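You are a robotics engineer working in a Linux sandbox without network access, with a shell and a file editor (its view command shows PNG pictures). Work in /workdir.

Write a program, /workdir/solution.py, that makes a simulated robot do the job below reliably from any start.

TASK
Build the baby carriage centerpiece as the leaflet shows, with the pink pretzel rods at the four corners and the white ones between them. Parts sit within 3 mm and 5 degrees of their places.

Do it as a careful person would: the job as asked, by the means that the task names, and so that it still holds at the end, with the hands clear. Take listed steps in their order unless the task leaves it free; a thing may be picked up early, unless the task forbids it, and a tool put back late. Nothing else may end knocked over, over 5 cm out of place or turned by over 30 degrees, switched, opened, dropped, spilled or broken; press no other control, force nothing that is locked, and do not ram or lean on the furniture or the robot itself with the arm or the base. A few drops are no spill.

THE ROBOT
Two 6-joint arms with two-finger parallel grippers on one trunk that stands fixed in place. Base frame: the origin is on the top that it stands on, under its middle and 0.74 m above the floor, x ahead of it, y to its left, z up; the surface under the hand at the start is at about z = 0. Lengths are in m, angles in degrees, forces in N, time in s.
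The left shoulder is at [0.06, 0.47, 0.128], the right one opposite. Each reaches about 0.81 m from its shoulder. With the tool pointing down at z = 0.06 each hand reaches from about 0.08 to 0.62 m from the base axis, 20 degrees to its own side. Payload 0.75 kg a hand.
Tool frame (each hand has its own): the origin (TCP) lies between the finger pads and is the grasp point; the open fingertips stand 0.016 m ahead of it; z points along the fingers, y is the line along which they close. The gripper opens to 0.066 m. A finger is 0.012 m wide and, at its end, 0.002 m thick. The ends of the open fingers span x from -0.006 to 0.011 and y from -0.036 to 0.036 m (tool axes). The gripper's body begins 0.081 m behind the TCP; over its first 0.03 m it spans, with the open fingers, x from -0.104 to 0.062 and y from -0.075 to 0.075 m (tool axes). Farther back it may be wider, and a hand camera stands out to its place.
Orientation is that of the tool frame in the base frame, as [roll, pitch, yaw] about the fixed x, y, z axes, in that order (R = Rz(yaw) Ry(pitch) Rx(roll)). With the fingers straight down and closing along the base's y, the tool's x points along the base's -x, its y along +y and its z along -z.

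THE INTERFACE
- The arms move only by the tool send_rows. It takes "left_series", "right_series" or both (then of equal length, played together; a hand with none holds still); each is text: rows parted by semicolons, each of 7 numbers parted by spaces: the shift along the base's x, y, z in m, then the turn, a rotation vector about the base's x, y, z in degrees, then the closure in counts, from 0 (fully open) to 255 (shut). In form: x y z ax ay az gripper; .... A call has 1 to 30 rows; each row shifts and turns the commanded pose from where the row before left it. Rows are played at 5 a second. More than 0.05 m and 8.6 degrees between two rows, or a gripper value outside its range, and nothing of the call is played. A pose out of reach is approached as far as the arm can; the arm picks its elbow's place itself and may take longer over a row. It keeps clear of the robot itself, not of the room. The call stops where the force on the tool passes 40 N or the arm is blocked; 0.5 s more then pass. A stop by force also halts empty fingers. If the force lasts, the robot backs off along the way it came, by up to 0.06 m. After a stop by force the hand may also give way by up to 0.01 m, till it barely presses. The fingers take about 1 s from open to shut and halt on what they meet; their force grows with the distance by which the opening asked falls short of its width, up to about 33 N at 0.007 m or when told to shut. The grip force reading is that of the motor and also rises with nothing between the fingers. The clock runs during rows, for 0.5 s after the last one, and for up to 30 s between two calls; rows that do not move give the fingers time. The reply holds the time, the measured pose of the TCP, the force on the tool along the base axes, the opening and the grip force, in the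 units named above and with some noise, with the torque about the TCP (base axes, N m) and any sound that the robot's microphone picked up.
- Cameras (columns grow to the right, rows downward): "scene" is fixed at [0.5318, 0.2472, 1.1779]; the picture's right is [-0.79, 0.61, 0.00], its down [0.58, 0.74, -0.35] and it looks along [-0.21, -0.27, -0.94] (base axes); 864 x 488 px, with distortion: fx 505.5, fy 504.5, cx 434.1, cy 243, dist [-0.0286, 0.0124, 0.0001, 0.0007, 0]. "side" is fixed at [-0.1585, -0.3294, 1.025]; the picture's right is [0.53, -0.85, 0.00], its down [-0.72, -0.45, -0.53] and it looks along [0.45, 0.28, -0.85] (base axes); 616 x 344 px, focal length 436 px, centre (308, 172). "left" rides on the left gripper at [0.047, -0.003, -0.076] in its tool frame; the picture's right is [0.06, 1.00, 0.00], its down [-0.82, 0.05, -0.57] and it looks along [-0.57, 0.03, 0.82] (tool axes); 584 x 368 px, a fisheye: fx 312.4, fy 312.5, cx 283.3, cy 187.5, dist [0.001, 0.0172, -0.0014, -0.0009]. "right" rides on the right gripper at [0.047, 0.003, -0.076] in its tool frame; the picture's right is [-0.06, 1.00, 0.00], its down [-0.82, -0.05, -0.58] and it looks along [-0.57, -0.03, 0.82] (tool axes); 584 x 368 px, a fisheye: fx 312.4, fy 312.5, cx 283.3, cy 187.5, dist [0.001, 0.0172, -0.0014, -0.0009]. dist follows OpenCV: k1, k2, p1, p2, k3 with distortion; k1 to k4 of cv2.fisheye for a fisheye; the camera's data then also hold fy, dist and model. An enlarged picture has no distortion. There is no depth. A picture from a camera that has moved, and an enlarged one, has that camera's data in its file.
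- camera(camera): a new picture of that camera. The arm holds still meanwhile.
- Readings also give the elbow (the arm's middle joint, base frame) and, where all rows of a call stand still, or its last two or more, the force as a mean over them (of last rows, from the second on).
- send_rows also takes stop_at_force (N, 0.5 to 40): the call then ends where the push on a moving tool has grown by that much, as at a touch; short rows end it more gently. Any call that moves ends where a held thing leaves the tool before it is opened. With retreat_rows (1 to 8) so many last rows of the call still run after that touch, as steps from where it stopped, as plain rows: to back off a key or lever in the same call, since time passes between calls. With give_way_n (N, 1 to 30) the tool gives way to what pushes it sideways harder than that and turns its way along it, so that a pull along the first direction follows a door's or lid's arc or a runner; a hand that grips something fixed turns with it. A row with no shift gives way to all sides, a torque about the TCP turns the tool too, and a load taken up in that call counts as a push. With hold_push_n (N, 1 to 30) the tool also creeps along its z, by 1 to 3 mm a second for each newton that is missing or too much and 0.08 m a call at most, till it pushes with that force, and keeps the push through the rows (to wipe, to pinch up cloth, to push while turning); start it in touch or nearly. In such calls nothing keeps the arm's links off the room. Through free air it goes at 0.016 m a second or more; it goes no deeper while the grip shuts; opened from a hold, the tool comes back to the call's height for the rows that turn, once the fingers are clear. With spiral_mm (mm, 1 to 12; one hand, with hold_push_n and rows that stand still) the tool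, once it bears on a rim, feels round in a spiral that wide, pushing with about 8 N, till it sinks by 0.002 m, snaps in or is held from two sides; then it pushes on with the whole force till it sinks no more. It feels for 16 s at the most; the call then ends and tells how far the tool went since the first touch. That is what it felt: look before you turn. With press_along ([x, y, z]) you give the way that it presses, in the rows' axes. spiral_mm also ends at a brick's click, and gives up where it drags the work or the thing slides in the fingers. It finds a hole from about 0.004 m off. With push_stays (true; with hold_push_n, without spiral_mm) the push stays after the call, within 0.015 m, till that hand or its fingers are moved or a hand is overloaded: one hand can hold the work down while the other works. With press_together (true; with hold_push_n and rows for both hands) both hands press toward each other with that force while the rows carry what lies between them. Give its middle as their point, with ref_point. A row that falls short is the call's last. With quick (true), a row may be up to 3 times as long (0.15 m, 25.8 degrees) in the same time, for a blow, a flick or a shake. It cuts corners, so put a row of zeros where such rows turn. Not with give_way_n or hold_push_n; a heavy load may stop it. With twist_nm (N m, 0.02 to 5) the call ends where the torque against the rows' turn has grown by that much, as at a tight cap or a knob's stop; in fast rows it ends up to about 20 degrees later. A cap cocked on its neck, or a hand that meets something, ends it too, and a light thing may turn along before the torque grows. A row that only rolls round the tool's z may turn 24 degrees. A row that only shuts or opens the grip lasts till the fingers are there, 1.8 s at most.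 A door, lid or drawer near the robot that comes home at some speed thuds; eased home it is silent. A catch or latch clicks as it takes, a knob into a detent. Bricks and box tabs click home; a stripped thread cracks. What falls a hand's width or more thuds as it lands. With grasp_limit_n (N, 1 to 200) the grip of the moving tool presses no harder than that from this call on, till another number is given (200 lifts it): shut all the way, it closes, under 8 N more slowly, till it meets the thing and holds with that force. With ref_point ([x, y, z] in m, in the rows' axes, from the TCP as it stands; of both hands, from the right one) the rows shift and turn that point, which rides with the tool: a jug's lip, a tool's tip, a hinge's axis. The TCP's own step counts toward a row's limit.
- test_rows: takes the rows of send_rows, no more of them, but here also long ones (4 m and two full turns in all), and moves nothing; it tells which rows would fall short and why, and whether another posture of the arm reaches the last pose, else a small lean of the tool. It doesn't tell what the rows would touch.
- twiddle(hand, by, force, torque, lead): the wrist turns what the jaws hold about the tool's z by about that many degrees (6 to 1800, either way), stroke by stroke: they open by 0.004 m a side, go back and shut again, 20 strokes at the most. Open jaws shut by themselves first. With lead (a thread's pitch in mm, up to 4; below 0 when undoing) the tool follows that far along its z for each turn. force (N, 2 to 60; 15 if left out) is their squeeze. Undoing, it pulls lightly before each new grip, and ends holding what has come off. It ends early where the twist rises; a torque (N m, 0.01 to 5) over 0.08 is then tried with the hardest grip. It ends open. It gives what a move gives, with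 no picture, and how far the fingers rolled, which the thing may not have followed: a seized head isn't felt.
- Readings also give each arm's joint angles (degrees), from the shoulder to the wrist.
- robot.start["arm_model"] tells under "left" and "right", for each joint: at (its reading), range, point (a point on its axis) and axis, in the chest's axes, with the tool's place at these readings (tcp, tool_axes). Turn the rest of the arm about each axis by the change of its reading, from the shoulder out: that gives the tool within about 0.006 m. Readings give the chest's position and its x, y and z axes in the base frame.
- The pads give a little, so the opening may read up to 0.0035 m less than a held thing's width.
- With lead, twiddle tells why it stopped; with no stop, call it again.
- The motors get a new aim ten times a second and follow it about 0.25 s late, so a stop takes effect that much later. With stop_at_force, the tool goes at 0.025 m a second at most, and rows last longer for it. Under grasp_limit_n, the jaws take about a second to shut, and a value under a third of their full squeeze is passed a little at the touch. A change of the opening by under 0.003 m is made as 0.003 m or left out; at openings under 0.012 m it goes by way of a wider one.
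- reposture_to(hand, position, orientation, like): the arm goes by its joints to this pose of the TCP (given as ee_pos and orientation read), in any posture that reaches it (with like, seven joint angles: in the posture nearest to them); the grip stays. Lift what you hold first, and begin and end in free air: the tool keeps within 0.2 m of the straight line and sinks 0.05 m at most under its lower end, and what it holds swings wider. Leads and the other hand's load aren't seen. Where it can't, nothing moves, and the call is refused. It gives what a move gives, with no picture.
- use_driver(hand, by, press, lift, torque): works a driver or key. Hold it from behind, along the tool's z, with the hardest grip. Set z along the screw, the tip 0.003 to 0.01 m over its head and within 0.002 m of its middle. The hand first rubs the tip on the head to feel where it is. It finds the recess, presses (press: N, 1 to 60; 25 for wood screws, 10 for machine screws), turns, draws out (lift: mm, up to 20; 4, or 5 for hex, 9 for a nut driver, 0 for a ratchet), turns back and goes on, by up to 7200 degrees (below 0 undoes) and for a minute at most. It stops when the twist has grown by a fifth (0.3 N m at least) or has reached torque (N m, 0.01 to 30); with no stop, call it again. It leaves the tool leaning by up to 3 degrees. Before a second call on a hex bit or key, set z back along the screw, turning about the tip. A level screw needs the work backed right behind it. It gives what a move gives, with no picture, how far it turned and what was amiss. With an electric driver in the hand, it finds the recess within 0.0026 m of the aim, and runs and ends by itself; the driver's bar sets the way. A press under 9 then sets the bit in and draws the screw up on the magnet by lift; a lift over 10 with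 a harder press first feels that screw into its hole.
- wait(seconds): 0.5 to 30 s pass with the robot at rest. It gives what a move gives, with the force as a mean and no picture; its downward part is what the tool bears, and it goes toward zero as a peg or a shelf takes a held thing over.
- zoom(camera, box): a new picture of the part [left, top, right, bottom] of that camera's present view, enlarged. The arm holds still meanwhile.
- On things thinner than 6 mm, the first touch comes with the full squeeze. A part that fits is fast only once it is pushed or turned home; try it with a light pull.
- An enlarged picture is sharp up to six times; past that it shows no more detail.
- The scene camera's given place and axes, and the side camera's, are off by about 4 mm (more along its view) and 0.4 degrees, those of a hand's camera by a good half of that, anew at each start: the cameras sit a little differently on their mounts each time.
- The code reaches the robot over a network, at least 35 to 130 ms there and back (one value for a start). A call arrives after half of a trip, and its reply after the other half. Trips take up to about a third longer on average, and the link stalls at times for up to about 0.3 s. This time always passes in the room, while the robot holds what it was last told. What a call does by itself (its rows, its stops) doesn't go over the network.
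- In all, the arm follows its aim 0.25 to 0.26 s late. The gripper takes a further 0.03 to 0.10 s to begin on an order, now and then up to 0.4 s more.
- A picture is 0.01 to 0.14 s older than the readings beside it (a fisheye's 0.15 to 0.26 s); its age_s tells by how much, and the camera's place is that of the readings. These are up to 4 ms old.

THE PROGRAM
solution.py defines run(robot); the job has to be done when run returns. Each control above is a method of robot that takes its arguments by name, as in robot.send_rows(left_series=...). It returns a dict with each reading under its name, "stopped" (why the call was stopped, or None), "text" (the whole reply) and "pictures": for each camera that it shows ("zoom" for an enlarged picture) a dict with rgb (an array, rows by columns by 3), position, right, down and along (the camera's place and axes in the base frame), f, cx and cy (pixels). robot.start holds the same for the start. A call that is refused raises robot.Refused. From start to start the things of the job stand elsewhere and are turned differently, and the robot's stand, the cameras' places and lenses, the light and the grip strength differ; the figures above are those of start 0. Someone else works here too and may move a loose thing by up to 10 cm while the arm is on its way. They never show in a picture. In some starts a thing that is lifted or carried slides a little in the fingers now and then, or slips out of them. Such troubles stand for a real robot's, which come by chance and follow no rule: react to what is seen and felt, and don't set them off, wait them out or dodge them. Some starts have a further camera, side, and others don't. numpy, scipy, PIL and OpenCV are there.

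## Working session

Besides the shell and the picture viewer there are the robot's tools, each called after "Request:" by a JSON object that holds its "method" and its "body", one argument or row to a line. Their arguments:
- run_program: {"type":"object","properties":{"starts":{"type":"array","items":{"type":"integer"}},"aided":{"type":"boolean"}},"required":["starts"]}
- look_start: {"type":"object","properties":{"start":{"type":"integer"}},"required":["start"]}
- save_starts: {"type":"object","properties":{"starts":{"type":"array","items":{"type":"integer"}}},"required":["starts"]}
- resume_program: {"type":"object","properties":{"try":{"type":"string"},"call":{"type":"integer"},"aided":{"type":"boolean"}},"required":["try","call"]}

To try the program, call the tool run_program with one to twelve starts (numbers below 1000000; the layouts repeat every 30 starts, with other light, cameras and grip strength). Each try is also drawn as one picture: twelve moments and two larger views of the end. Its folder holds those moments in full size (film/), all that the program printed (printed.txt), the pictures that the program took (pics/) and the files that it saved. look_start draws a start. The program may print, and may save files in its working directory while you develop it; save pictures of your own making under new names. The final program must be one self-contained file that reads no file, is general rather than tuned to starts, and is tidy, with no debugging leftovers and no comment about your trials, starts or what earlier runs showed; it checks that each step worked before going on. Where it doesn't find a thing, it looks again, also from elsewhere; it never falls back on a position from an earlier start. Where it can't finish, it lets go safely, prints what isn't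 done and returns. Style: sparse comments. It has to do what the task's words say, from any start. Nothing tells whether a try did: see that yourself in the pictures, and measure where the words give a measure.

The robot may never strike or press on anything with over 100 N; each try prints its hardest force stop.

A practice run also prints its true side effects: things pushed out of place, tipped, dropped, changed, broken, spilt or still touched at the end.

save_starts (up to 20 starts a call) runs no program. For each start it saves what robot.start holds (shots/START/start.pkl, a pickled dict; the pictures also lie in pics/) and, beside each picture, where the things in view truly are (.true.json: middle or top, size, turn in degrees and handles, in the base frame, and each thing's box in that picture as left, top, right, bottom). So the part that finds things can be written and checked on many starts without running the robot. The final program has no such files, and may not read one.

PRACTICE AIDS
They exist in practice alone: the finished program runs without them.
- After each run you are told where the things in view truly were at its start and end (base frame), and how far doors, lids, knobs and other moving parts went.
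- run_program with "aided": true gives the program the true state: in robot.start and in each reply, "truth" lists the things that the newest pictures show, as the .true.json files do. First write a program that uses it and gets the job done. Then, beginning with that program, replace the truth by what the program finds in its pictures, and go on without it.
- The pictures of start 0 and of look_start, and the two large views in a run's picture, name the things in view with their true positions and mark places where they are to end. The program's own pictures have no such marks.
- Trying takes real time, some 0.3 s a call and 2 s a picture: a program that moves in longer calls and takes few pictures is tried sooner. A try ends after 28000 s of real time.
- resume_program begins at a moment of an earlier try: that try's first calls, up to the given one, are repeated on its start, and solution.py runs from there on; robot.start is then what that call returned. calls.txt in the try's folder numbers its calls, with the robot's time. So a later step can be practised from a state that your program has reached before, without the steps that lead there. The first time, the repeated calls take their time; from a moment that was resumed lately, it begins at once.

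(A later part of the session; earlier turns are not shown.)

```bash
cd /workdir && cat src/d_search.py src/f_arm.py src/g_plan.py
```

```text
# ---------------------------------------------------------------- searching a picture for things on the table

CELL, LEVEL = 0.0025, 0.008
TINTS = {TEAL: (0, -1, 0), PINK: (0, 0.45, -0.8), WHITE: (0.6, 0, -0.4)}


class Template:
    """Edge and colour samples of a shape as seen from above."""

    def __init__(self, shape):
        centre, radius = shape.bounds
        self.centre, self.radius = np.r_[centre[:2], 0], np.linalg.norm((shape.corners() - centre)[:, :2], axis=1).max()
        eye = self.centre + (0.001, 0.002, 3.0)
        view = View(dict(rgb=np.zeros((1600, 1600, 3), np.uint8), position=eye, right=EX, down=-EY, along=-EZ, f=8000, cx=800, cy=800))
        e = Edges(shape, np.eye(4), view, step=8)
        rows = np.flatnonzero(np.abs(e.along[:, 2]) < 0.9)
        rows = rows[np.unique(np.linspace(0, len(rows) - 1, 110).astype(int))]
        self.edges = [(p - self.centre, np.arctan2(n[1], n[0]), tuple(CONTRAST[a, b]))
                      for p, n, a, b in zip(e.P[rows], e.across[rows], *e.paint[:, rows])]
        spots = self.centre + np.c_[np.random.default_rng(0).uniform(-radius, radius, (6000, 2)), np.zeros(6000)]
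        t, paint, _ = shape.cast(eye, unit(spots - eye))
        hits = eye + unit(spots - eye) * np.minimum(t, 9)[:, None] - self.centre
        self.spots = [(hits[i], p) for p in TINTS for i in np.flatnonzero(paint == p)[:min(24, (paint == p).sum() // 3)]]


class Ground:
    """A picture laid out on level planes over a patch of the table."""

    def __init__(self, view, low, high):
        self.view, self.eye, self.low, self.high = view, view.T, low, high
        c = np.log(view.rgb.astype(np.float32) + 24) @ OPPONENTS
        self.colours = cv2.GaussianBlur(c, (0, 0), max(0.5, 0.4 * CELL * view.f / max(view.T[2, 3], 0.2)))

    def plane(self, xs, ys, z):
        """The colours on a plane, and their gradients."""
        X, Y = np.meshgrid(xs, ys, indexing='ij')
        self.view.T = self.eye
        uv = self.view.pixels(np.c_[X.ravel(), Y.ravel(), np.full(X.size, z)]).reshape(X.shape + (2,))
        c = cv2.remap(self.colours, uv.astype(np.float32), None, cv2.INTER_LINEAR, borderMode=cv2.BORDER_REPLICATE)
        seen = self.view.inside(uv, 1)
        gx, gy = (cv2.Sobel(c, -1, i, 1 - i, ksize=3, scale=1 / (8 * 0.03)) * seen[..., None] for i in (0, 1))
        return (c - np.median(c[seen][::7], 0) if seen.any() else c) * seen[..., None], gx, gy

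    @staticmethod
    def edge_map(gx, gy, sector, contrast):
        c, s = float(np.cos(sector * np.pi / 12)), float(np.sin(sector * np.pi / 12))
        across, along = gx * c + gy * s, gx * s - gy * c
        g = np.maximum(cv2.transform(across * across - 3 * along * along, np.ones((1, 3))), 0)
        if any(contrast):
            g *= cv2.transform(across, np.array([contrast], float)) > 0
        return cv2.dilate((g / (g + 2) * 255).astype(np.uint8), np.ones((2, 2), np.uint8))

    def search(self, template, count):
        """The best few poses on the table, each with a score from 0 to 1."""
        m, found = int(template.radius / CELL) + 2, []
        xs, ys = (np.arange(a - m * CELL, b + m * CELL, CELL) for a, b in zip(self.low, self.high))
        nx, ny = len(xs) - 2 * m, len(ys) - 2 * m
        yaws = np.linspace(0, 2 * np.pi, int(np.clip(template.radius / CELL * 3.2, 36, 150)), endpoint=False)
        scores = np.zeros((len(yaws), nx, ny), np.uint16)

        def vote(k, p, layer):
            i, j = m + np.round(rot(EZ * yaws[k])[:2] @ p / CELL).astype(int)
            scores[k] += layer[i:i + nx, j:j + ny]

        for level in {round(p[2] / LEVEL) for p, *_ in template.edges + template.spots}:
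            (colours, gx, gy), maps = self.plane(xs, ys, level * LEVEL), {}
            for p, angle, contrast in [e for e in template.edges if round(e[0][2] / LEVEL) == level]:
                for k, yaw in enumerate(yaws):
                    key = round((angle + yaw) / np.pi * 12) % (24 if any(contrast) else 12), contrast
                    if key not in maps:
                        maps[key] = self.edge_map(gx, gy, *key)
                    vote(k, p, maps[key])
            for p, paint in [s for s in template.spots if round(s[0][2] / LEVEL) == level]:
                if paint not in maps:
                    maps[paint] = (np.clip(colours @ np.float32(TINTS[paint]) / 0.4, 0, 1) * 255).astype(np.uint8)
                for k in range(len(yaws)):
                    vote(k, p, maps[paint])
        for _ in range(count):
            k, i, j = np.unravel_index(scores.argmax(), scores.shape)
            T = flat(xs[i + m], ys[j + m], yaws[k]) @ pose(-template.centre)
            found.append((scores[k, i, j] / (255 * len(template.edges + template.spots)), T))
            near = (k + np.arange(-(len(yaws) // 14), len(yaws) // 14 + 1)) % len(yaws)
            scores[near, max(i - 6, 0):i + 7, max(j - 6, 0):j + 7] = 0
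        return found


# ---------------------------------------------------------------- the arms

def read_pose(reply, side):
    return pose(reply[side + '_ee_pos'], Rotation.from_euler('xyz', reply[side + '_orientation'], degrees=True).as_matrix())


def read_joints(reply, side):
    """Joint angles from the joint and the pose readings together, which is finer than either."""
    q = np.array(reply[side + '_joint angles'])[[0, 1, 3, 4, 5, 6]] * DEG * SPIN[side]
    T, F = read_pose(reply, side), fk(side, q)
    weight = np.r_[[1 / 5e-5] * 3, [1 / (0.05 * DEG)] * 9]
    miss = np.r_[T[:3, 3] - F[:3, 3], rotvec(T[:3, :3] @ F[:3, :3].T), np.zeros(6)]
    return q + np.linalg.lstsq(np.r_[jacobian(side, q), np.eye(6)] * weight[:, None], miss * weight, rcond=None)[0]


def loads(side, q):
    """Rough gravity torques on the joints, in N m."""
    frames = chain(side, q)
    places = np.array([f[:3, 3] for f in frames])
    axes = np.array([f[:3, k] for f, k in zip(frames, (2, 1, 1, 2, 1, 2))])
    masses = [(1, 8.0, 0.3 * places[1] + 0.7 * places[2]), (2, 7.0, (places[2] + places[4]) / 2),
              (4, 7.0, 0.55 * places[4] + 0.45 * places[6])]
    return np.array([sum(w * axes[j] @ np.cross(c - places[j], -EZ) for last, w, c in masses if j <= last) for j in range(6)])


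def friction(side, q):
    """Middle and half width of the band in which each joint may rest off its aim."""
    g = loads(side, q)
    middle = np.array([0, 0.2, 0, 0, 0, 0]) + np.array([0, 0.19, 0.12, 0.46, 0.46, 0]) * g
    half = np.array([0.14, 0.47, 0.48, 0.16, 0.22, 0.13]) + np.array([0, 0.09, 0, 0, 0, 0]) * np.abs(g)
    return middle * DEG, half * DEG


class Arm(Frame):
    """An arm. Its state is the offset of the true joint angles from those read; its frame is the true tool frame."""

    def __init__(self, robot, belief, side):
        self.robot, self.side, self.parent, self.belief = robot, side, None, belief
        self.at = belief.grow(self, np.diag((np.array([1, 1.2, 1.2, 2.2, 2.5, 2.2]) * DEG) ** 2))
        self.offset, self.q, self.held, self.closure = np.zeros(6), read_joints(robot.start, side), None, 0
        self.width = self.hold = robot.start[side + '_gripper_width']
        self.limit = 200
        self.mount = inv(fk(side, self.q)) @ View(robot.start['pictures'][side]).T
        self.camera = Frame(belief, self, self.mount, spread(2, 2, 2.5, 0.25, 0.25, 0.25))
        self.command, self.aim, self.astray = None, None, True
        self.trim, self.trim_cov = np.zeros((6, 2)), np.tile(np.diag([0.08, 0.05]) ** 2 * DEG ** 2, (6, 1, 1))

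    @property
    def joints(self):
        return self.q + self.offset

    @property
    def T(self):
        return fk(self.side, self.joints)

    def sensitivity(self):
        J = jacobian(self.side, self.joints)
        S = np.zeros((6, len(self.belief.P)))
        S[:, self.at] = np.r_[J[:3] + np.cross(self.T[:3, 3], J[3:].T).T, J[3:]]
        return S

    def correct(self, step):
        self.offset = self.offset + step

    def note(self, q):
        travel = np.abs(q - self.q)
        share = np.minimum((travel + 0.2 * travel.max()) / 0.5, 1)
        self.loosen(np.diag((0.3 * DEG * share) ** 2 + (0.03 * DEG) ** 2 * np.minimum(travel / (0.3 * DEG), 1)))
        self.q = q

    def read(self, reply):
        self.note(read_joints(reply, self.side))
        self.width = reply[self.side + '_gripper_width']

    def band(self, q):
        middle, half = friction(self.side, q)
        return middle + self.trim[:, 0], np.maximum(half + self.trim[:, 1], 0.4 * half)

    def learn(self, lag, moved, way):
        """Updates each joint's band from how far it stayed off its aim after a move in free air."""
        middle, half = self.band(self.q)
        sweep = min(np.abs(moved[:3]).max() / 0.3, 1)
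        self.trim_cov += np.diag([0.004 + 0.035 * sweep, 0.002 + 0.015 * sweep]) ** 2 * DEG ** 2
        miss = np.clip(lag - middle + way * half, -0.5 * DEG, 0.5 * DEG)
        for j in np.flatnonzero(way * (sweep < 0.15)):
            h, P = np.array([1, -way[j]]), self.trim_cov[j]
            gain = P @ h / (h @ P @ h + (0.14 * DEG) ** 2)
            self.trim[j] += gain * miss[j]
            P -= np.outer(gain, h @ P)

    def resync(self):
        """Gives the arm an absolute aim; rows only ever add to it."""
        self.astray = False
        T = fk(self.side, self.q - self.band(self.q)[0])
        angles = np.round(Rotation.from_matrix(T[:3, :3]).as_euler('xyz', degrees=True), 1)
        self.command = pose(np.round(T[:3, 3], 4), Rotation.from_euler('xyz', angles, degrees=True).as_matrix())
        like = np.insert(self.q * SPIN[self.side], 2, 0) / DEG
        self.read(self.robot.reposture_to(hand=self.side, position=self.command[:3, 3].tolist(), orientation=angles.tolist(),
                                          like=like.round(1).tolist()))
        self.aim = ik(self.side, self.command, self.q)

    def rows_to(self, aim):
        aim = np.r_[aim[:2], max(aim[2], 22 * DEG), aim[3:]]
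        goal, rows = fk(self.side, aim), []
        distance, angle = gap(self.command, goal)
        for left in range(int(max(distance / 0.048, angle / (8.3 * DEG))) + 1, 0, -1):
            T = blend(self.command, goal, 1 / left)
            step = np.round(T[:3, 3] - self.command[:3, 3], 4)
            spin = np.round(rotvec(T[:3, :3] @ self.command[:3, :3].T) / DEG, 1)
            self.command = pose(self.command[:3, 3] + step, rot(spin * DEG) @ self.command[:3, :3])
            rows.append(' '.join([f'{v:.4f}' for v in step] + [f'{v:.1f}' for v in spin] + [str(self.closure)]))
        self.aim = ik(self.side, self.command, aim)
        return rows

    def send(self, rows, **options):
        for i in range(0, len(rows), 30):
            reply = self.robot.send_rows(**{self.side + '_series': ';'.join(rows[i:i + 30])}, **options)
            self.read(reply)
            if reply['stopped']:
                self.command, self.aim, self.astray = fk(self.side, self.q), self.q.copy(), True
                return reply['stopped']

    def still(self, count):
        return [f'0 0 0 0 0 0 {self.closure}'] * count

    def follow(self, path, free=True):
        """Moves through postures, leading each joint by its friction; returns why it was stopped, if it was."""
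        before, rows = self.q, []
        path = np.r_[[self.q], np.array(path) - self.offset]
        steps = np.diff(path, axis=0)
        ways = np.sign(steps) * (np.abs(steps).sum(0) > 0.02 * DEG)
        for q, way in zip(path, np.r_[ways[:1], ways]):
            middle, half = self.band(q)
            rows += self.rows_to(q - middle + way * half)
        lead = self.aim
        stopped = self.send(rows + self.still(2) + self.rows_to(path[-1] - middle))
        trace('log', 'move', self.side, before, path[-1], self.q, lead, ways[-1], self.trim.copy(), free, len(rows), bool(self.held))
        if free and not stopped:
            self.learn(self.q - lead, self.q - before, ways[-1])
        if self.held and (stopped or self.width < self.hold - 1.5 * MM) and self.shut(self.limit) < 1.2 * MM:
            raise Dropped(self.held)
        return stopped

    def glide(self, goal, step=0.012, free=True):
        path = tool_line(self.side, self.joints, goal, step)
        if path is None:
            raise Failed(f'a pose is out of the {self.side} arm\'s reach')
        return self.follow(path, free)

    def settle(self, goal, near=0.8 * MM, tries=3):
        for _ in range(tries):
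            distance, angle = gap(self.T, goal)
            if distance + 0.03 * angle < near or self.glide(goal):
                break

    def set_opening(self, width):
        self.closure = int(np.clip(round(255 * (1 - width / OPEN)), 0, 255))

    def open(self, width):
        self.set_opening(width)
        self.send(self.still(2))

    def shut(self, limit):
        self.closure, self.limit = 255, limit
        for _ in range(8):
            before = self.width
            self.send(self.still(3), grasp_limit_n=limit)
            if abs(self.width - before) < 0.5 * MM:
                break
        self.hold = self.width
        return self.width


# ---------------------------------------------------------------- planning

FURNITURE = mm(((-50, 50), (-50, 50), (0, 60)), ((-32, 32), (-32, 32), (0, 1100)), ((-600, 1200), (584, 900), (0, 1500)),
               ((190, 1200), (-900, -535), (0, 270)), ((-50, 170), (360, 580), (0, 25)), ((-50, 170), (-580, -360), (0, 25)),
               ((-10, 130), (400, 540), (0, 170)), ((-10, 130), (-540, -400), (0, 170)), ((740, 1200), (-600, 600), (0, 150)))


def posture_cost(q):
    if q is None or (q < Q_LOW + 4 * DEG).any() or (q > Q_HIGH - 4 * DEG).any() or q[2] < 40 * DEG or q[4] < 15 * DEG:
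        return np.inf
    d = q / DEG
    over = np.array([(56 - d[2]) / 10, (d[2] - 150) / 15, (30 - d[4]) / 12, (d[4] - 112) / 8, (abs(d[3]) - 70) / 60,
                     (abs(d[5]) - 150) / 20, (-45 - d[1]) / 30])
    return (np.maximum(over, 0) ** 2).sum()


def arm_balls(side, q, hand):
    """Balls over the whole arm; hand holds those that ride with the tool."""
    frames = chain(side, q)
    elbow, wrist = frames[2][:3, 3], frames[4][:3, 3]
    links = [np.r_[elbow + s * (wrist - elbow), 0.045] for s in (0, 0.2, 0.4, 0.6, 0.8)]
    links += [np.r_[apply(frames[1], (0, y, UPPER)), 0.026] for y in (-0.02, 0.02)]
    return np.r_[np.c_[apply(frames[-1], hand[:, :3]), hand[:, 3]], links]


def carried(kind, in_hand):
    return np.c_[apply(in_hand, kind.points), np.zeros(len(kind.points))]


class Room:
    """Obstacles: the table, boxes for furniture and things, balls for another arm."""

    def __init__(self, things, balls=None):
        parts = [(FURNITURE, np.eye(4))] + [(kind.boxes, T) for kind, T in things]
        self.R = np.concatenate([[T[:3, :3]] * len(boxes) for boxes, T in parts])
        self.centre = np.concatenate([apply(T, boxes.mean(2)) for boxes, T in parts])
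        self.half = np.concatenate([np.ptp(boxes, axis=2) / 2 for boxes, _ in parts])
        self.extent = np.einsum('nij,nj->ni', np.abs(self.R), self.half)
        self.balls = balls

    def clearance(self, balls, enough=0.04, table=True):
        P, r = balls[:, :3], balls[:, 3]
        low, high = (P - r[:, None]).min(0) - enough, (P + r[:, None]).max(0) + enough
        least = min(enough, (P[:, 2] - r).min()) if table else enough
        near = ((self.centre + self.extent > low) & (self.centre - self.extent < high)).all(1)
        if near.any():
            d = np.abs((P - self.centre[near, None]) @ self.R[near]) - self.half[near, None]
            least = min(least, (np.sqrt((np.maximum(d, 0) ** 2).sum(2)) + np.minimum(d.max(2), 0) - r).min())
        if self.balls is not None:
            least = min(least, (cdist(P, self.balls[:, :3]) - r[:, None] - self.balls[:, 3]).min())
        return least


def joint_line(side, a, b, step=0.02):
    """Postures from a (left out) to b, about one step of the hand apart."""
    sweep = np.abs(b - a) @ (0.45, 0.45, 0.35, 0.2, 0.2, 0.15)
    return [a + s * (b - a) for s in np.linspace(0, 1, int(sweep / step) + 2)[1:]]


def tool_line(side, q, goal, step=0.01):
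    """Postures along the straight line to a tool pose, or None if it leaves the arm's reach."""
    start, path = fk(side, q), [q]
    distance, angle = gap(start, goal)
    for s in np.linspace(0, 1, int(max(distance, angle * 0.15) / step) + 2)[1:]:
        q = ik(side, blend(start, goal, s), path[-1])
        if q is None or (q < Q_LOW).any() or (q > Q_HIGH).any() or q[2] < 28 * DEG:
            return None
        path.append(q)
    return path[1:]


def route(side, start, goal, hand, room):
    """Corners of a free path in joint space; near its ends it may be as tight as they are."""
    def free(q):
        return room.clearance(arm_balls(side, q, hand))

    def ladder(q):
        """Ways straight up from a posture, each with its cost and the room at its top."""
        rungs, least = [q], free(q)
        need, found = min(least - 0.002, 0.02), []
        while least >= need and len(rungs) < 8:
            found.append((0.08 * len(rungs) + 40 * max(0.022 - least, 0), rungs, least - 0.002))
            q = ik(side, shift(z=0.025) @ fk(side, q), q)
            rungs, least = rungs + [q], free(q) if posture_cost(q) < np.inf else -np.inf
        return found

    def passable(up, vias, down, margin):
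        ends = [(rungs[-1], least) for _, rungs, least in (up, down)]
        corners = [ends[0][0], *vias, ends[1][0]]
        if any(free(q) < margin for q in vias):
            return False
        line = [q for a, b in zip(corners, corners[1:]) for q in joint_line(side, a, b, 0.012)]
        return all(free(line[i]) > min([margin] + [least + 0.08 * np.abs(line[i] - q).max() for q, least in ends])
                   for i in sorted(range(len(line)), key=lambda i: (i % 8 != 3, i % 2)))

    pairs = sorted(((up, down) for up in ladder(start) for down in ladder(goal)), key=lambda p: p[0][0] + p[1][0])
    for up, down in pairs:
        if passable(up, [], down, 0.022):
            return up[1] + down[1][::-1]
    rng, paths = np.random.default_rng(0), []
    for k in range(1200):
        up, down = pairs[int(rng.uniform() ** 2 * len(pairs))]
        a, b = up[1][-1], down[1][-1]
        back, fold, pitch, swing = rng.uniform((0, -35, -25, -25), (50, 30, 25, 25)) * DEG * rng.uniform(0.15, 1)
        lift = np.array([swing * (k % 3 == 0), -back, fold, 0, back - fold + pitch * (k % 4 == 0), 0])
        shares = [(rng.uniform(),), (0, 1), np.sort(rng.uniform(size=2)), (0, 0.5, 1)][k % 7 % 4]
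        vias = [a + np.clip(s + rng.normal(size=6) * 0.35 * (k % 5 > 1), 0, 1) * (b - a) + lift * rng.uniform(0, 1.5) for s in shares]
        for q in vias:
            q[4] = np.clip(q[4], 20 * DEG, 120 * DEG)
        if all(posture_cost(q) < np.inf for q in vias):
            length = np.linalg.norm(np.diff([a, *vias, b], axis=0) * (1, 1, 1, 0.4, 0.4, 0.2), axis=1).sum()
            paths.append((length + up[0] + down[0], up, vias, down))
    for margin in (0.022, 0.012):
        for _, up, vias, down in sorted(paths, key=lambda p: p[0]):
            if passable(up, vias, down, margin):
                return up[1] + vias + down[1][::-1]
    return None


def viewpoints(side, mount, focus, distances, heights=(20, 35, 50, 65, 80)):
    """Postures, with their costs, from which the hand camera has the focus in the free part of its picture."""
    sight = unit((-0.3, 0, 1))
    base = tool_pose(mount[:3, 3], sight, EY)
    for distance in distances:
        for height in np.array(heights) * DEG:
            for bearing in np.arange(0, 360, 15) * DEG:
                out = np.r_[np.cos(height) * np.array([np.cos(bearing), np.sin(bearing)]), np.sin(height)]
                eye = tool_pose(focus + distance * out, -out, np.cross(EZ, out))
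                for roll in np.array([0, 180, 60, -60, 120, -120]) * DEG:
                    q = ik(side, eye @ turn(EZ, roll) @ inv(base))
                    if posture_cost(q) < 3:
                        yield posture_cost(q), q, eye[:3, 3]
```

```bash
cd /workdir && cat src/h_world.py
```

```text
# ---------------------------------------------------------------- looking

ON_TABLE = spread(8, 8, 0.1, 0.03, 0.03, 5)
PARKED = np.array([0, -50, 115, 0, 105, 0]) * DEG


class World:
    """The robot, the things around it and what is known of their poses."""

    def __init__(self, robot):
        self.robot, self.belief, self.things, self.templates = robot, Belief(), [], {}
        self.arms = {side: Arm(robot, self.belief, side) for side in SHOULDER}
        self.cameras = {side: arm.camera for side, arm in self.arms.items()}
        self.lenses = {name: View(pic) for name, pic in robot.start['pictures'].items()}
        self.fixed = [name for name in ('scene', 'side') if name in self.lenses]
        for name in self.fixed:
            self.cameras[name] = Frame(self.belief, None, self.lenses[name].T, spread(4, 4, 7, 0.4, 0.4, 0.4))

    def other(self, arm):
        return next(a for a in self.arms.values() if a is not arm)

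    def add(self, kind, parent, local, cov):
        self.things.append(Thing(self.belief, kind, parent, local, cov))
        return self.things[-1]

    def all_of(self, *kinds):
        return [t for t in self.things if t.kind in kinds]

    def masks(self, arm, q=None):
        frames = chain(arm.side, arm.joints if q is None else q)
        links = Shape()
        for a, b, r in ((1, 2, 0.06), (2, 4, 0.042)):
            links.tube(frames[a][:3, 3], frames[b][:3, 3], r, ROBOT, weight=0)
        return [(hand_mask(arm.width), frames[-1]), (links, np.eye(4))]

    def scenery(self, but=()):
        return ([(t.kind.shape, t.T) for t in self.things if t not in but]
                + [m for arm in self.arms.values() for m in self.masks(arm)])

    def hand(self, arm, width=None):
        balls = hand_balls(arm.width if width is None else width)
        return np.r_[balls, carried(arm.held.kind, arm.held.local)] if arm.held else balls

    def room(self, arm, but=(), alone=False):
        other = self.other(arm)
        balls = arm_balls(other.side, other.joints, self.hand(other)) + (0, 0, 0, 0.02)
        return Room([(t.kind, t.T) for t in self.things if t not in but and t is not arm.held], None if alone else balls)

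    def try_travel(self, arm, goal):
        """Takes an arm to a posture if there is a free way; returns whether there was."""
        if arm.astray:
            arm.resync()
        corners = route(arm.side, arm.joints, goal, self.hand(arm), self.room(arm))
        if corners is None:
            return False
        path = []
        for a, b in zip(corners, corners[1:]):
            line = joint_line(arm.side, a, b, 0.04 if arm.held else 0.05)
            path += line[:-1] + [0.3 * line[-2 % len(line)] + 0.7 * b, b]
        if arm.follow(path):
            raise Failed(f'the {arm.side} arm was stopped on its way')
        return True

    def travel(self, arm, goal):
        if not self.try_travel(arm, goal):
            self.park(self.other(arm))
            if not self.try_travel(arm, goal):
                raise Failed(f'there is no free way for the {arm.side} arm')

    def park(self, arm):
        return np.abs(arm.joints - PARKED).max() < 6 * DEG or self.try_travel(arm, PARKED + arm.offset * (0, 0, 0, 1, 1, 1))

    def park_both(self):
        return all([self.park(arm) for arm in 2 * list(self.arms.values())][2:])

    def in_sight(self, name, things):
        """The points on some things' edges that a camera should see now; None if there are hardly any."""
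        lens = self.lenses[name]
        lens.T = self.cameras[name].T
        points = np.concatenate([apply(t.T, Edges(t.kind.shape, t.T, lens, self.scenery([t]), 6).P) for t in things])
        return points if len(points) > 5 else None

    def picture(self, name, points=None, margin=0.0):
        """A whole picture, or one enlarged to the given points."""
        lens = self.lenses[name]
        lens.T = self.cameras[name].T
        if points is None:
            reply = self.robot.camera(camera=name)
            view = View(reply['pictures'][name])
        else:
            uv = np.clip(lens.pixels(points), 0, lens.size)
            middle = (uv.min(0) + uv.max(0)) / 2
            size = np.ptp(uv, axis=0) + 2 * margin * lens.f / np.linalg.norm(points.mean(0) - lens.T[:3, 3])
            shape = np.ones(2) if name in self.arms else lens.size / lens.size[0]
            size = shape * np.clip((size / shape).max(), lens.size[0] / 6, (lens.size / shape).min())
            corner = np.clip(middle - size / 2, 0, lens.size - size)
            reply = self.robot.zoom(camera=name, box=np.r_[corner, corner + size].astype(int).tolist())
            view = View(reply['pictures']['zoom'])
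        for side, arm in self.arms.items():
            if side == name:
                arm.note(ik(name, view.T @ inv(arm.mount), arm.q))
            elif side + '_ee_pos' in reply:
                arm.read(reply)
        view.name, view.T = name, self.cameras[name].T
        return view

    def fit(self, view, thing, with_load, wide):
        """The best fit of a thing near where it is believed to be; a wide search also allows for its play."""
        camera = self.cameras[view.name]
        view.T, T = camera.T, thing.T
        load = [t for t in self.things if t is not thing and t.rides_on(thing)] if with_load else []
        shape, others = thing.kind.shape, self.scenery([thing] + load)
        if load:
            shape = Shape().add(shape)
            for t in load:
                shape.add(t.kind.shape, inv(T) @ t.T, 0.6)
        cov = 2 * self.belief.doubt(camera, thing) + spread(0.15, 0.15, 0.15, 0.1, 0.1, 0.1) + wide * thing.play()
        e = Edges(shape, T, view, others, step=12)
        if len(e.P) < 4:
            return None
        blur = np.percentile(np.sqrt(np.einsum('ij,jk,ik->i', e.J, cov, e.J)), 85) * 2
        if wide:
            draws = np.random.default_rng(0).multivariate_normal(np.zeros(6), thing.play(), 10)
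            found = [c for d in np.r_[[np.zeros(6)], draws, -draws]
                     for c in shift_search(shape, T @ twist(d), view, np.clip(blur * 0.6, 12, 100), others)]
            starts, reach = [S for _, S in sorted(found, key=lambda c: -c[0])[:4]] or [T], np.clip(blur * 0.3, 10, 25)
        else:
            starts = [T] + [S for _, S in (shift_search(shape, T, view, min(blur * 1.2, 150), others, 3) if blur > 12 else [])]
            reach = min(blur, max(12, blur * 0.4))
        fits = [Fit(shape, start, [view], cov, others, reach * np.median(e.depth) / view.f, T) for start in starts]
        best = max(fits, key=lambda f: f.support * f.count ** 0.2)
        trace('fit', view, thing, best, shape, others, -blur if wide else blur)
        return best if best.count >= 10 else None

    def see(self, view, thing, with_load=False, least=0.45):
        """Fits a thing and takes the result in; None if it is hardly in view, else whether it was there."""
        fit = self.fit(view, thing, with_load, False)
        if fit is None:
            return None
        if fit.support < 0.66 and fit.count >= 40:
            wide = self.fit(view, thing, with_load, True)
            if wide and wide.count > 0.6 * fit.count and wide.support > max(0.52, fit.support + 0.12):
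                trace('jumped', thing.kind.name, fit.support, wide.support, untwist(inv(thing.T) @ wide.T) / np.r_[[MM] * 3, [DEG] * 3])
                thing.loosen(thing.play())
                fit = wide
        if fit.support >= least:
            self.belief.observe(self.cameras[view.name], thing, fit.info, fit.pull)
            return True
        return False if fit.count >= 40 else None

    def calibrate_mount(self, arm):
        view = self.lenses[arm.side]
        view.T = arm.camera.T
        shape, cov = finger_outline(arm.width), 2 * self.belief.doubt(arm.camera, arm)
        fit = max((Fit(shape, T, [view], cov, (), 3 * MM, arm.T) for _, T in shift_search(shape, arm.T, view, 24, (), 4)),
                  key=lambda f: f.support)
        if fit.support > 0.4:
            self.belief.observe(arm.camera, arm, fit.info, fit.pull)

    def whole(self, kind):
        """A thing's shape with all that stands on it."""
        shape = Shape().add(kind.shape)
        known = self.all_of(kind) if kind in (CHASSIS, *STOCK) else []
        for base in known:
            for t in self.things:
                if t is not base and t.rides_on(base):
                    shape.add(t.kind.shape, inv(base.T) @ t.T)
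        for part, T in () if known else STOCK.get(kind, ()):
            shape.add(part.shape, T)
        return shape

    def locate(self, kind, ground, but=(), was=None):
        """Searches for a kind of thing on the table and checks the likely places in enlarged pictures."""
        shape, name, likely = self.whole(kind), ground.view.name, []
        drift = self.cameras[name].T @ inv(ground.eye)
        for rest in kind.rests:
            template = Template(Shape().add(shape, rest))
            likely += [(score, drift @ T @ rest, rest) for score, T in ground.search(template, 8)]
        room = Room([(t.kind, t.T) for t in self.things if t not in but and not t.parent and t.kind is not LEAFLET])
        likely = [c for c in sorted(likely, key=lambda c: -c[0])
                  if room.clearance(np.r_[apply(c[1], kind.middle)[:2], 0.012, 0][None], table=False) > 0]
        others, best = self.scenery(but), (0.0, None)
        for _ in range(4):
            if not likely or best[0] > 0.62:
                break
            view = self.picture(name, apply(likely[0][1], shape.corners()), 0.025)
            here = [np.linalg.norm(apply(c[1], kind.middle) - apply(likely[0][1], kind.middle)) < 0.04 for c in likely]
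            for _, T, rest in [c for c, near in zip(likely, here) if near][:4]:
                cov = moved_cov(spread(4, 4, 5, 0.6, 0.6, 4), inv(rest))
                fit = Fit(shape, T, [view], cov, others, 5 * MM)
                fit = Fit(shape, fit.T, [view], cov, others, 2.5 * MM)
                trace('locate', view, kind, fit, shape, others, 0)
                merit = fit.support - (0 if was is None else 0.02 * gap(was, fit.T)[1])
                if fit.count > 25 and merit > best[0]:
                    best = merit, (fit, rest, view)
            likely = [c for c, near in zip(likely, here) if not near]
        return best

    def settle_on_table(self, thing, fit, rest, view):
        """Takes in a fresh fit of a thing, and that it lies on the table."""
        thing.rest, thing.seat, thing.home = rest, None, False
        thing.reset(None, fit.T, np.eye(6) * 0.02 ** 2)
        self.belief.observe(self.cameras[view.name], thing, fit.info, np.zeros(6))
        level = thing.T @ inv(rest)
        miss = untwist(inv(thing.T) @ flat(level[0, 3], level[1, 3], yaw_of(level)) @ rest)
        loose = 0.1 if thing.steady else 2.0
        info = np.linalg.inv(moved_cov(spread(1e3, 1e3, loose, loose, loose, 1e3), inv(rest)))
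        self.belief.observe(None, thing, info, info @ miss)

    def outlooks(self, low, high):
        """Pictures of a patch of the table: from the fixed cameras, then from the hands at several places."""
        self.park_both()
        for name in self.fixed:
            yield Ground(self.picture(name), low, high)
        xs, ys = (np.linspace(a, b, 2 * int((b - a) / 0.35) + 3)[1::2] for a, b in zip(low, high))
        for focus in [np.array([x, y, 0]) for x in xs for y in ys]:
            for arm in sorted(self.arms.values(), key=lambda a: np.linalg.norm(SHOULDER[a.side] - focus)):
                if not arm.held and self.go_look(arm, focus[None], (0.36, 0.44), 65):
                    yield Ground(self.picture(arm.side), np.maximum(low, focus[:2] - 0.25), np.minimum(high, focus[:2] + 0.25))
                    self.park(arm)
                    break

    def go_look(self, arm, keys, distances, height, room=None, scenery=None, taste=lambda out: 0):
        """Takes a hand camera to where it sees the key points, best from about the given height in degrees."""
        room, focus = room or self.room(arm), keys.mean(0)
        scenery = scenery or [(t.kind.shape, t.T) for t in self.things]
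        options = list(viewpoints(arm.side, arm.mount, focus, distances))
        here = apply(inv(arm.camera.T), focus)
        if unit(here) @ unit((0, -0.3, 1)) > 0.95 and 0.85 * min(distances) < np.linalg.norm(here) < 1.15 * max(distances):
            options.append((-2.0, arm.joints, arm.camera.T[:3, 3]))
        if not options:
            return False
        eyes = np.array([eye for _, _, eye in options])
        hidden = np.mean([cast_all(scenery, key, unit(eyes - key))[0] < np.linalg.norm(eyes - key, axis=1) for key in keys], 0)
        scores = [0.25 * cost + 4 * h + 0.15 * np.abs(q - arm.joints).sum() + taste(unit(eye - focus))
                  + ((np.arcsin(unit(eye - focus)[2]) / DEG - height) / 25) ** 2 for (cost, q, eye), h in zip(options, hidden)]
        hand, tried, arm.closure = self.hand(arm, OPEN), 0, 0
        for k in np.argsort(scores):
            q = options[k][1]
            if room.clearance(arm_balls(arm.side, q, hand)) > 0.025:
                trace('vantage', arm.side, options[k][2] - focus, 'hidden', float(hidden[k]), 'score', float(scores[k]))
                tried += 1
                if options[k][0] < 0 or self.try_travel(arm, q):
                    return True
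                if tried > 3:
                    break
        return False

    def glances(self, thing, standing=True):
        """Enlarged pictures of a thing: from the cameras as they stand, then from new places."""
        def shot(name):
            return self.picture(name, apply(thing.T, thing.kind.points), 0.035)

        shown = {name: len(points) for name in self.cameras if standing and (points := self.in_sight(name, [thing])) is not None}
        for name in sorted(shown, key=lambda n: -shown[n]):
            yield shot(name)
        middle = apply(thing.T, thing.kind.middle)
        keys, used = (middle + apply(thing.T, thing.kind.points[::len(thing.kind.points) // 6])) / 2, []
        for arm in 2 * sorted(self.arms.values(), key=lambda a: np.linalg.norm(SHOULDER[a.side] - middle)):
            scenery = [(t.kind.shape, t.T) for t in self.things if t is not thing] + self.masks(self.other(arm))
            if not arm.held and self.go_look(arm, keys, (0.2, 0.26, 0.32), 45, None, scenery,
                                             lambda out: 6 * sum(max(out @ u - 0.7, 0) for u in used)):
                used.append(unit(arm.camera.T[:3, 3] - middle))
                yield shot(arm.side)

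    def confirm(self, thing):
        thing.loosen(thing.play())
        return any(self.see(view, thing.root, True) and self.see(view, thing, least=0.55) for view in self.glances(thing))

    def rod_colours(self, view, rack):
        """Each rod's kind by the redness of its coating; None unless they part clearly into four and four."""
        eye, redness = view.T[:3, 3], []
        stock = [(kind.shape, rack @ T) for kind, T in STOCK[ROD_RACK]]
        for _, T in stock[1:]:
            spots = apply(T, np.random.default_rng(0).uniform((-3, -3, 80), (3, 3, 125), (300, 3)) * MM)
            rays, uv = unit(spots - eye), view.pixels(spots)
            nearest = cast_all(self.scenery() + stock, eye, rays)[0]
            rgb = sample(view.rgb, uv)[(nearest == cast_all([(WHITE_ROD.shape, T)], eye, rays)[0]) & view.inside(uv)] + 8.0
            rgb = rgb[rgb.max(1) < 258]
            redness.append(np.median(np.log(rgb[:, 0] / rgb[:, 1])) if len(rgb) > 30 else np.nan)
        white, pink = np.sort(redness)[3:5]
        trace('redness', np.array(redness))
        if np.isfinite(redness).all() and pink - white > max(0.07, 0.3 * np.ptp(redness)):
            return [PINK_ROD if r > white else WHITE_ROD for r in redness]

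    def survey(self):
        missing = [CHASSIS, PANEL_RACK, ROD_RACK, DECK, LEAFLET, HOOD, HANDLE]
        for count, ground in enumerate(self.outlooks((0, -0.62), (0.78, 0.55))):
            for kind in list(missing):
                support, found = self.locate(kind, ground)
                trace('survey', ground.view.name, kind.name, round(support, 2))
                if support < (0.55 if count + 1 < len(self.fixed) else 0.47):
                    continue
                rods = self.rod_colours(found[2], found[0].T) if kind is ROD_RACK else []
                if rods is None:
                    continue
                thing = self.add(kind, None, found[0].T, ON_TABLE)
                for part, T in STOCK.get(kind, ()):
                    self.add(rods.pop(0) if part is WHITE_ROD else part, thing, T, spread(0.6, 0.6, 0.3, 2, 2, 1))
                self.settle_on_table(thing, *found)
                missing.remove(kind)
            if not missing:
                return
        raise Failed('not found: ' + ', '.join(kind.name for kind in missing))

    def refind(self, thing):
        """Finds a thing that was moved on the table, or fell on it."""
        load, was = [t for t in self.things if t.rides_on(thing)], thing.T
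        middle = apply(was, thing.kind.middle)[:2]
        for ground in self.outlooks(middle - 0.16, middle + 0.16):
            support, found = self.locate(thing.kind, ground, load, was)
            trace('refind', ground.view.name, thing.kind.name, round(support, 2))
            if support > 0.47:
                self.settle_on_table(thing, *found)
                trace('moved by', untwist(inv(was) @ thing.T) / np.r_[[MM] * 3, [DEG] * 3])
                return
        raise Failed(f'the {thing.kind.name} cannot be found')

    def census(self):
        """Checks with the fixed cameras that nothing on the table was moved."""
        for thing in [t for t in self.things if not t.parent and t.kind is not LEAFLET]:
            views = (self.picture(name, apply(thing.T, self.whole(thing.kind).corners()), 0.02)
                     for name in self.fixed if self.in_sight(name, [thing]) is not None)
            seen = []
            if not any(seen.append(self.see(view, thing, True)) or seen[-1] for view in views) and False in seen:
                trace('census', thing.kind.name, seen)
                raise Missing(thing)
```

```bash
cd /workdir && sed -n 1,270p src/i_job.py
```

```text
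# ---------------------------------------------------------------- choosing grasps and places

STATION = flat(0.24, 0.0, 45 * DEG)
BACK = shift(z=-0.05)


def stance(side, poses, width, room):
    """The cost of a few tool poses, for their postures and their room."""
    postures = [ik(side, T) for T in poses]
    cost = max(map(posture_cost, postures))
    if cost > 6:
        return np.inf
    hand = hand_balls(min(width, OPEN))
    least = min(room.clearance(arm_balls(side, q, hand), 0.01) for q in postures)
    return np.inf if least < 0.0005 else cost + (max(0.007 - least, 0) / 0.004) ** 2


def cheapest(options, count=1):
    return sorted((o for o in options if o[0] < np.inf), key=lambda o: o[0])[:count]


class Plan:
    """A way to take a thing to a seat; placed is the thing's final pose on the seat's base."""

    def __init__(self, cost, arm, thing, grasp, seat, base, placed):
        self.cost, self.arm, self.thing, self.grasp, self.seat, self.base, self.placed = cost, arm, thing, grasp, seat, base, placed

    def goal(self, height, aside=0.0):
        """The tool pose that holds the thing so far out of its seat."""
        return self.base.T @ pose(self.seat.way * height + aside) @ self.placed @ inv(self.thing.local)

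    def misfit(self):
        """How far the thing's highest tip is out of the seat, and how far any is aside."""
        tips = self.thing.kind.tips
        d = apply(inv(self.base.T) @ self.thing.T, tips) - apply(self.placed, tips)
        return (d @ self.seat.way).max(), np.linalg.norm(np.cross(d, self.seat.way), axis=1).max()


class Planner(World):
    @property
    def chassis(self):
        return self.all_of(CHASSIS)[0]

    def free(self, seats):
        return [s for s in seats if not any(t.seat is s and t.home for t in self.things)]

    def loose(self, kind):
        """The parts of a kind to choose from: one that is in a hand or out of true comes first."""
        things = [t for t in self.all_of(kind) if not t.home]
        return [t for t in things if isinstance(t.parent, Arm)] or [t for t in things if t.seat][:1] or things

    def way_out(self, thing):
        return thing.parent.T[:3, :3] @ thing.seat.way * (thing.seat.stroke + 0.016) if thing.seat else 0.04 * EZ

    def pick_cost(self, arm, thing, grasp, T, room):
        if np.linalg.norm(T[:3, 3] - SHOULDER[arm.side]) > 0.8:
            return np.inf
        T = T @ grasp.T
        return 0.6 * stance(arm.side, [T, T @ BACK, pose(self.way_out(thing)) @ T], grasp.opening, room)

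    def picks(self, things):
        """Each way to take one of the things: its cost, the arm, the thing and the grasp."""
        found = []
        for thing in things:
            for arm in self.arms.values():
                if arm.held is thing:
                    return [(0.0, arm, thing, Grasp(inv(thing.local), arm.width + 0.001, 0))]
                room = self.room(arm, [thing], alone=True)
                found += [(g.cost + 1.5 * thing.shunned.count(g) + self.pick_cost(arm, thing, g, thing.T, room), arm, thing, g)
                          for g in thing.kind.grasps if not arm.held]
        return cheapest(found, None)

    def plan(self, picks, seats, moved=np.eye(4)):
        """The cheapest plan with one of the picks, were the carriage moved by the given transform."""
        best, known, things = None, {}, {thing for _, _, thing, _ in picks}
        room = Room([(t.kind, moved @ t.T if t.rides_on(self.chassis) else t.T) for t in self.things if t not in things])
        for cost, arm, thing, grasp in picks:
            if best and cost > best.cost:
                break
            for seat in [s for s in seats if all(t is thing or t.seat is not s for t in self.things)]:
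                base = self.all_of(seat.base)[0]
                B = moved @ base.T
                near, far = (pose(B[:3, :3] @ seat.way * (seat.stroke + h)) for h in (0.018, seat.headroom))
                for turned in thing.kind.turns + ([turn(EZ, np.pi)] if thing.kind is DECK else []):
                    T = B @ seat.T @ turned @ grasp.T
                    key = arm.side, (T.round(3) + 0.0).tobytes()
                    if key not in known:
                        known[key] = stance(arm.side, [T, T @ BACK, near @ T], grasp.width + 0.009, room)
                        if seat.headroom and known[key] < np.inf:
                            known[key] += 0.25 * stance(arm.side, [far @ T], grasp.width, room)
                    if cost + known[key] < (best.cost if best else np.inf):
                        best = Plan(cost + known[key], arm, thing, grasp, seat, base, seat.T @ turned)
        return best

    def spots(self, thing, attitudes):
        """Poses for a thing on free parts of the table, the roomiest first."""
        room, chosen = Room([(t.kind, t.T) for t in self.things if t is not thing]), []
        places = [(room.clearance(np.array([[x, y, 0.015, 0]]), 0.14, False), x, y)
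                  for x in np.arange(0.1, 0.47, 0.02) for y in np.arange(-0.44, 0.45, 0.02)]
        for free, x, y in sorted(places, reverse=True):
            if free > 0.04 and all(np.hypot(x - u, y - v) > 0.055 for u, v in chosen):
                chosen.append((x, y))
        poses = [flat(x, y, yaw) @ pose(-apply(A, thing.kind.middle) * (1, 1, 0)) @ A
                 for x, y in chosen for yaw in np.arange(0, 360, 30) * DEG for A in attitudes]
        return [T for T in poses if room.clearance(carried(thing.kind, T), table=False) > 0.015]

    def detour(self, thing, seats):
        """The cost, the arm, the grasp and a spot for laying a thing down where it is handier for its seat."""
        holds = self.picks([thing])[:8]
        onward = [self.plan([(g.cost, arm, thing, g)], seats) for arm in self.arms.values() for g in thing.kind.grasps]
        onward = cheapest([(p.cost, p.arm, thing, p.grasp) for p in onward if p], 16)
        room, found = Room([(t.kind, t.T) for t in self.things if t is not thing]), []
        for T in self.spots(thing, thing.kind.rests):
            first = cheapest((0.3 * cost + self.pick_cost(arm, thing, g, T, room), arm, g) for cost, arm, _, g in holds)
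            for there, arm, grasp in first:
                far = 2 * gap(thing.T, T)[0] + 0.1 * gap(thing.T, T)[1]
                found += [(there + far + cost + self.pick_cost(a, thing, g, T, room), arm, grasp, T) for cost, a, _, g in onward]
        return cheapest(found)

    def stations(self):
        """Poses of the carriage with room to turn, the handiest for both arms first."""
        room = Room([(t.kind, t.T) for t in self.things if not t.rides_on(self.chassis) and not isinstance(t.parent, Arm)])
        spots = []
        for x in np.arange(0.18, 0.4, 0.01):
            for y in np.arange(-0.12, 0.13, 0.01):
                free = room.clearance(np.array([[x, y, 0.02, 0.107]]), table=False)
                spots.append((np.hypot(x - STATION[0, 3], 2 * (y - STATION[1, 3])) + 6 * max(0.012 - free, 0), x, y))
        chosen = []
        for cost, x, y in sorted(spots):
            if all(np.hypot(x - u, y - v) > 0.035 for _, u, v in chosen) and len(chosen) < 10:
                chosen.append((cost, x, y))
        poses = [(cost + abs(a) * 0.0015, flat(x, y, yaw_of(STATION) + a * DEG + half)) for cost, x, y in chosen
                 for a in (0, 18, -18, 36, -36) for half in (0, np.pi)]
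        return [T for _, T in sorted(poses, key=lambda p: p[0] + 0.005 * gap(p[1], self.chassis.T)[1])]

    def tracks(self, goal):
        """Free ways on the table from the carriage's pose to another."""
        carriage, start = [t for t in self.things if t.rides_on(self.chassis)], self.chassis.T
        room = Room([(t.kind, t.T) for t in self.things if t not in carriage and not isinstance(t.parent, Arm)])
        body = np.concatenate([carried(t.kind, inv(start) @ t.T) for t in carriage])
        need = min(0.006, room.clearance(np.c_[apply(start, body[:, :3]), body[:, 3]], table=False) - 0.001)
        way, short = goal[:2, 3] - start[:2, 3], wrap(yaw_of(goal) - yaw_of(start))
        s = np.linspace(0, 1, int((np.linalg.norm(way) + 0.1 * abs(short)) / 0.007) + 3)
        early, late = np.clip(2 * s, 0, 1), np.clip(2 * s - 1, 0, 1)
        for angle in (short, short - np.sign(short) * 2 * np.pi)[:2 if abs(short) > 2.4 else 1]:
            for gone, turned in ((s, s), (early, late), (late, early)):
                track = [flat(*(start[:2, 3] + g * way), yaw_of(start) + t * angle) for g, t in zip(gone, turned)]
                if all(room.clearance(np.c_[apply(T, body[:, :3]), body[:, 3]], table=False) > need for T in track):
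                    yield track

    def shove_plan(self, goal):
        """An arm, a part of the carriage, a grasp and a track by which to slide the carriage to a pose."""
        chassis = self.chassis
        carriage = [t for t in self.things if t.rides_on(chassis)]
        handles = [t for t in carriage if t is chassis or t.home and t.kind in (LONG_PANEL, DECK, HOOD)]
        outside = Room([(t.kind, t.T) for t in self.things if t not in carriage and not isinstance(t.parent, Arm)])
        for track in self.tracks(goal):
            best = (np.inf,)
            for arm in [a for a in self.arms.values() if not a.held]:
                for thing in handles:
                    room = self.room(arm, [thing], alone=True)
                    for grasp in thing.kind.grasps:
                        held = inv(chassis.T) @ thing.T @ grasp.T
                        postures = [ik(arm.side, T @ held) for T in track]
                        cost = 2 * grasp.cost + thing.shunned.count(grasp) + max(map(posture_cost, postures))
                        if cost < best[0] and np.abs(np.diff(postures, axis=0)).max() < 1:
                            cost += stance(arm.side, [track[0] @ held, track[0] @ held @ BACK], grasp.opening, room)
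                            cost += stance(arm.side, [T @ held for T in track[::3]] + [goal @ held @ BACK], grasp.opening, outside)
                            if cost < best[0]:
                                best = cost, arm, thing, grasp, track
            if best[0] < 8:
                return best[1:]

    def prospects(self, kind):
        """The picks that will be there for a kind of part wherever the carriage stands, the easiest at no cost."""
        things = self.loose(kind)
        picks = self.picks(things)
        if things[0].seat:
            return cheapest([(g.cost, arm, things[0], g) for arm in self.arms.values() for g in kind.grasps], None)
        if not picks:
            return []
        ease, arm, thing, _ = picks[0]
        picks = [(cost - ease, a, t, g) for cost, a, t, g in picks if t is thing]
        if not thing.parent:
            picks += [(2.5 + g.cost, arm, thing, g) for g in kind.grasps if g.cost < 2.5 and (thing.rest @ g.T)[2, 2] < -0.7]
        return cheapest(picks, None)

    def better_station(self, steps, urgent):
        """A shove to where the arms best reach the free seats of these steps, if one is called for."""
        jobs = []
        for kind, seats in steps:
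            picks = self.prospects(kind)
            jobs += [(picks, seat) for seat in ([picks[0][2].seat] if picks and picks[0][2].seat else seats) if picks]

        def costs(T):
            plans = [self.plan(picks, [seat], T @ inv(self.chassis.T)) for picks, seat in jobs]
            found = [min(p.cost, 8) if p else 8 for p in plans]
            return sorted(found)[:2] if steps[0][0] is WHEEL else found

        now, options = costs(self.chassis.T), []
        if not jobs or max(now) < 3.5 and not urgent:
            return None
        for T in self.stations()[:70]:
            there = costs(T)
            if sum(there) < sum(now) - 1.5:
                options.append((sum(there) + 0.02 * len(options), T))
                if max(there) < 2 and self.shove_plan(T):
                    break
        for _, T in cheapest(options, None):
            if shove := self.shove_plan(T):
                trace('shove', T[:2, 3], yaw_of(T) / DEG, shove[0].side, shove[1].kind.name, np.array(now), np.array(costs(T)))
                return shove


# ---------------------------------------------------------------- handling the parts

class Builder(Planner):
    def go(self, arm, T):
        q = ik(arm.side, T)
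        if q is None:
            raise Failed(f'a pose is out of the {arm.side} arm\'s reach')
        self.travel(arm, q)

    def make_way(self, arm, T, margin=0.035):
        """Parks the other arm if it is near this one's work."""
        other = self.other(arm)
        balls = Room([], arm_balls(other.side, other.joints, self.hand(other)))
        postures = [q for q in (ik(arm.side, T), ik(arm.side, T @ BACK)) if q is not None]
        if any(balls.clearance(arm_balls(arm.side, q, self.hand(arm)), 0.06, False) < margin for q in postures):
            self.park(other)

    def close_in(self, arm, thing, grasp):
        """Steers the open fingers round a thing and shuts them."""
        root, was = thing.root, thing.T
        thing.shunned.append(grasp)
        self.make_way(arm, was @ grasp.T)
        arm.set_opening(grasp.opening)
        self.go(arm, shift(z=0.02) @ was @ grasp.T @ BACK)
        least = 0.33 if thing.setbacks else 0.45
        if self.see(self.picture(arm.side), root, True, least) is False:
            if not self.see(self.picture(arm.side, apply(root.T, root.kind.points), 0.02), root, True, least):
                raise Missing(root)
        for back in (0.045, 0.022):
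            if gap(was, thing.T)[0] > 0.015 or gap(was, thing.T)[1] > 10 * DEG:
                raise Failed(f'the {thing.kind.name} lies differently than was thought')
            arm.settle(thing.T @ grasp.T @ shift(z=-back), 2 * MM, 2)
            view = self.picture(arm.side, self.in_sight(arm.side, [thing]), 0.035)
            seen = [self.see(view, t, t is not thing, least) for t in dict.fromkeys((root, thing))]
            trace('close in', thing.kind.name, seen, untwist(inv(thing.T @ grasp.T) @ arm.T) / np.r_[[MM] * 3, [DEG] * 3])
            if seen[-1] is False:
                arm.glide(thing.T @ grasp.T @ BACK)
                raise Missing(thing)
        arm.settle(thing.T @ grasp.T @ shift(z=-0.012), 1 * MM, 2)
        arm.settle(thing.T @ grasp.T, 1.2 * MM, 2)
        width = arm.shut(thing.kind.squeeze)
        trace('gripped', thing.kind.name, width / MM, untwist(inv(thing.T @ grasp.T) @ arm.T) / np.r_[[MM] * 3, [DEG] * 3])
        if not max(grasp.width - 0.005, 0.0012) < width < grasp.width + 0.004:
            self.let_go(arm, grasp.opening, arm.T)
            raise Missing(thing)
        thing.shunned.remove(grasp)

    def let_go(self, arm, opening, centred):
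        arm.held = None
        arm.open(opening)
        aside = (inv(arm.T) @ centred)[1, 3]
        if abs(aside) > 1.2 * MM:
            arm.glide(arm.T @ shift(y=aside), free=False)
        arm.glide(centred @ BACK, 0.008, free=False)
```

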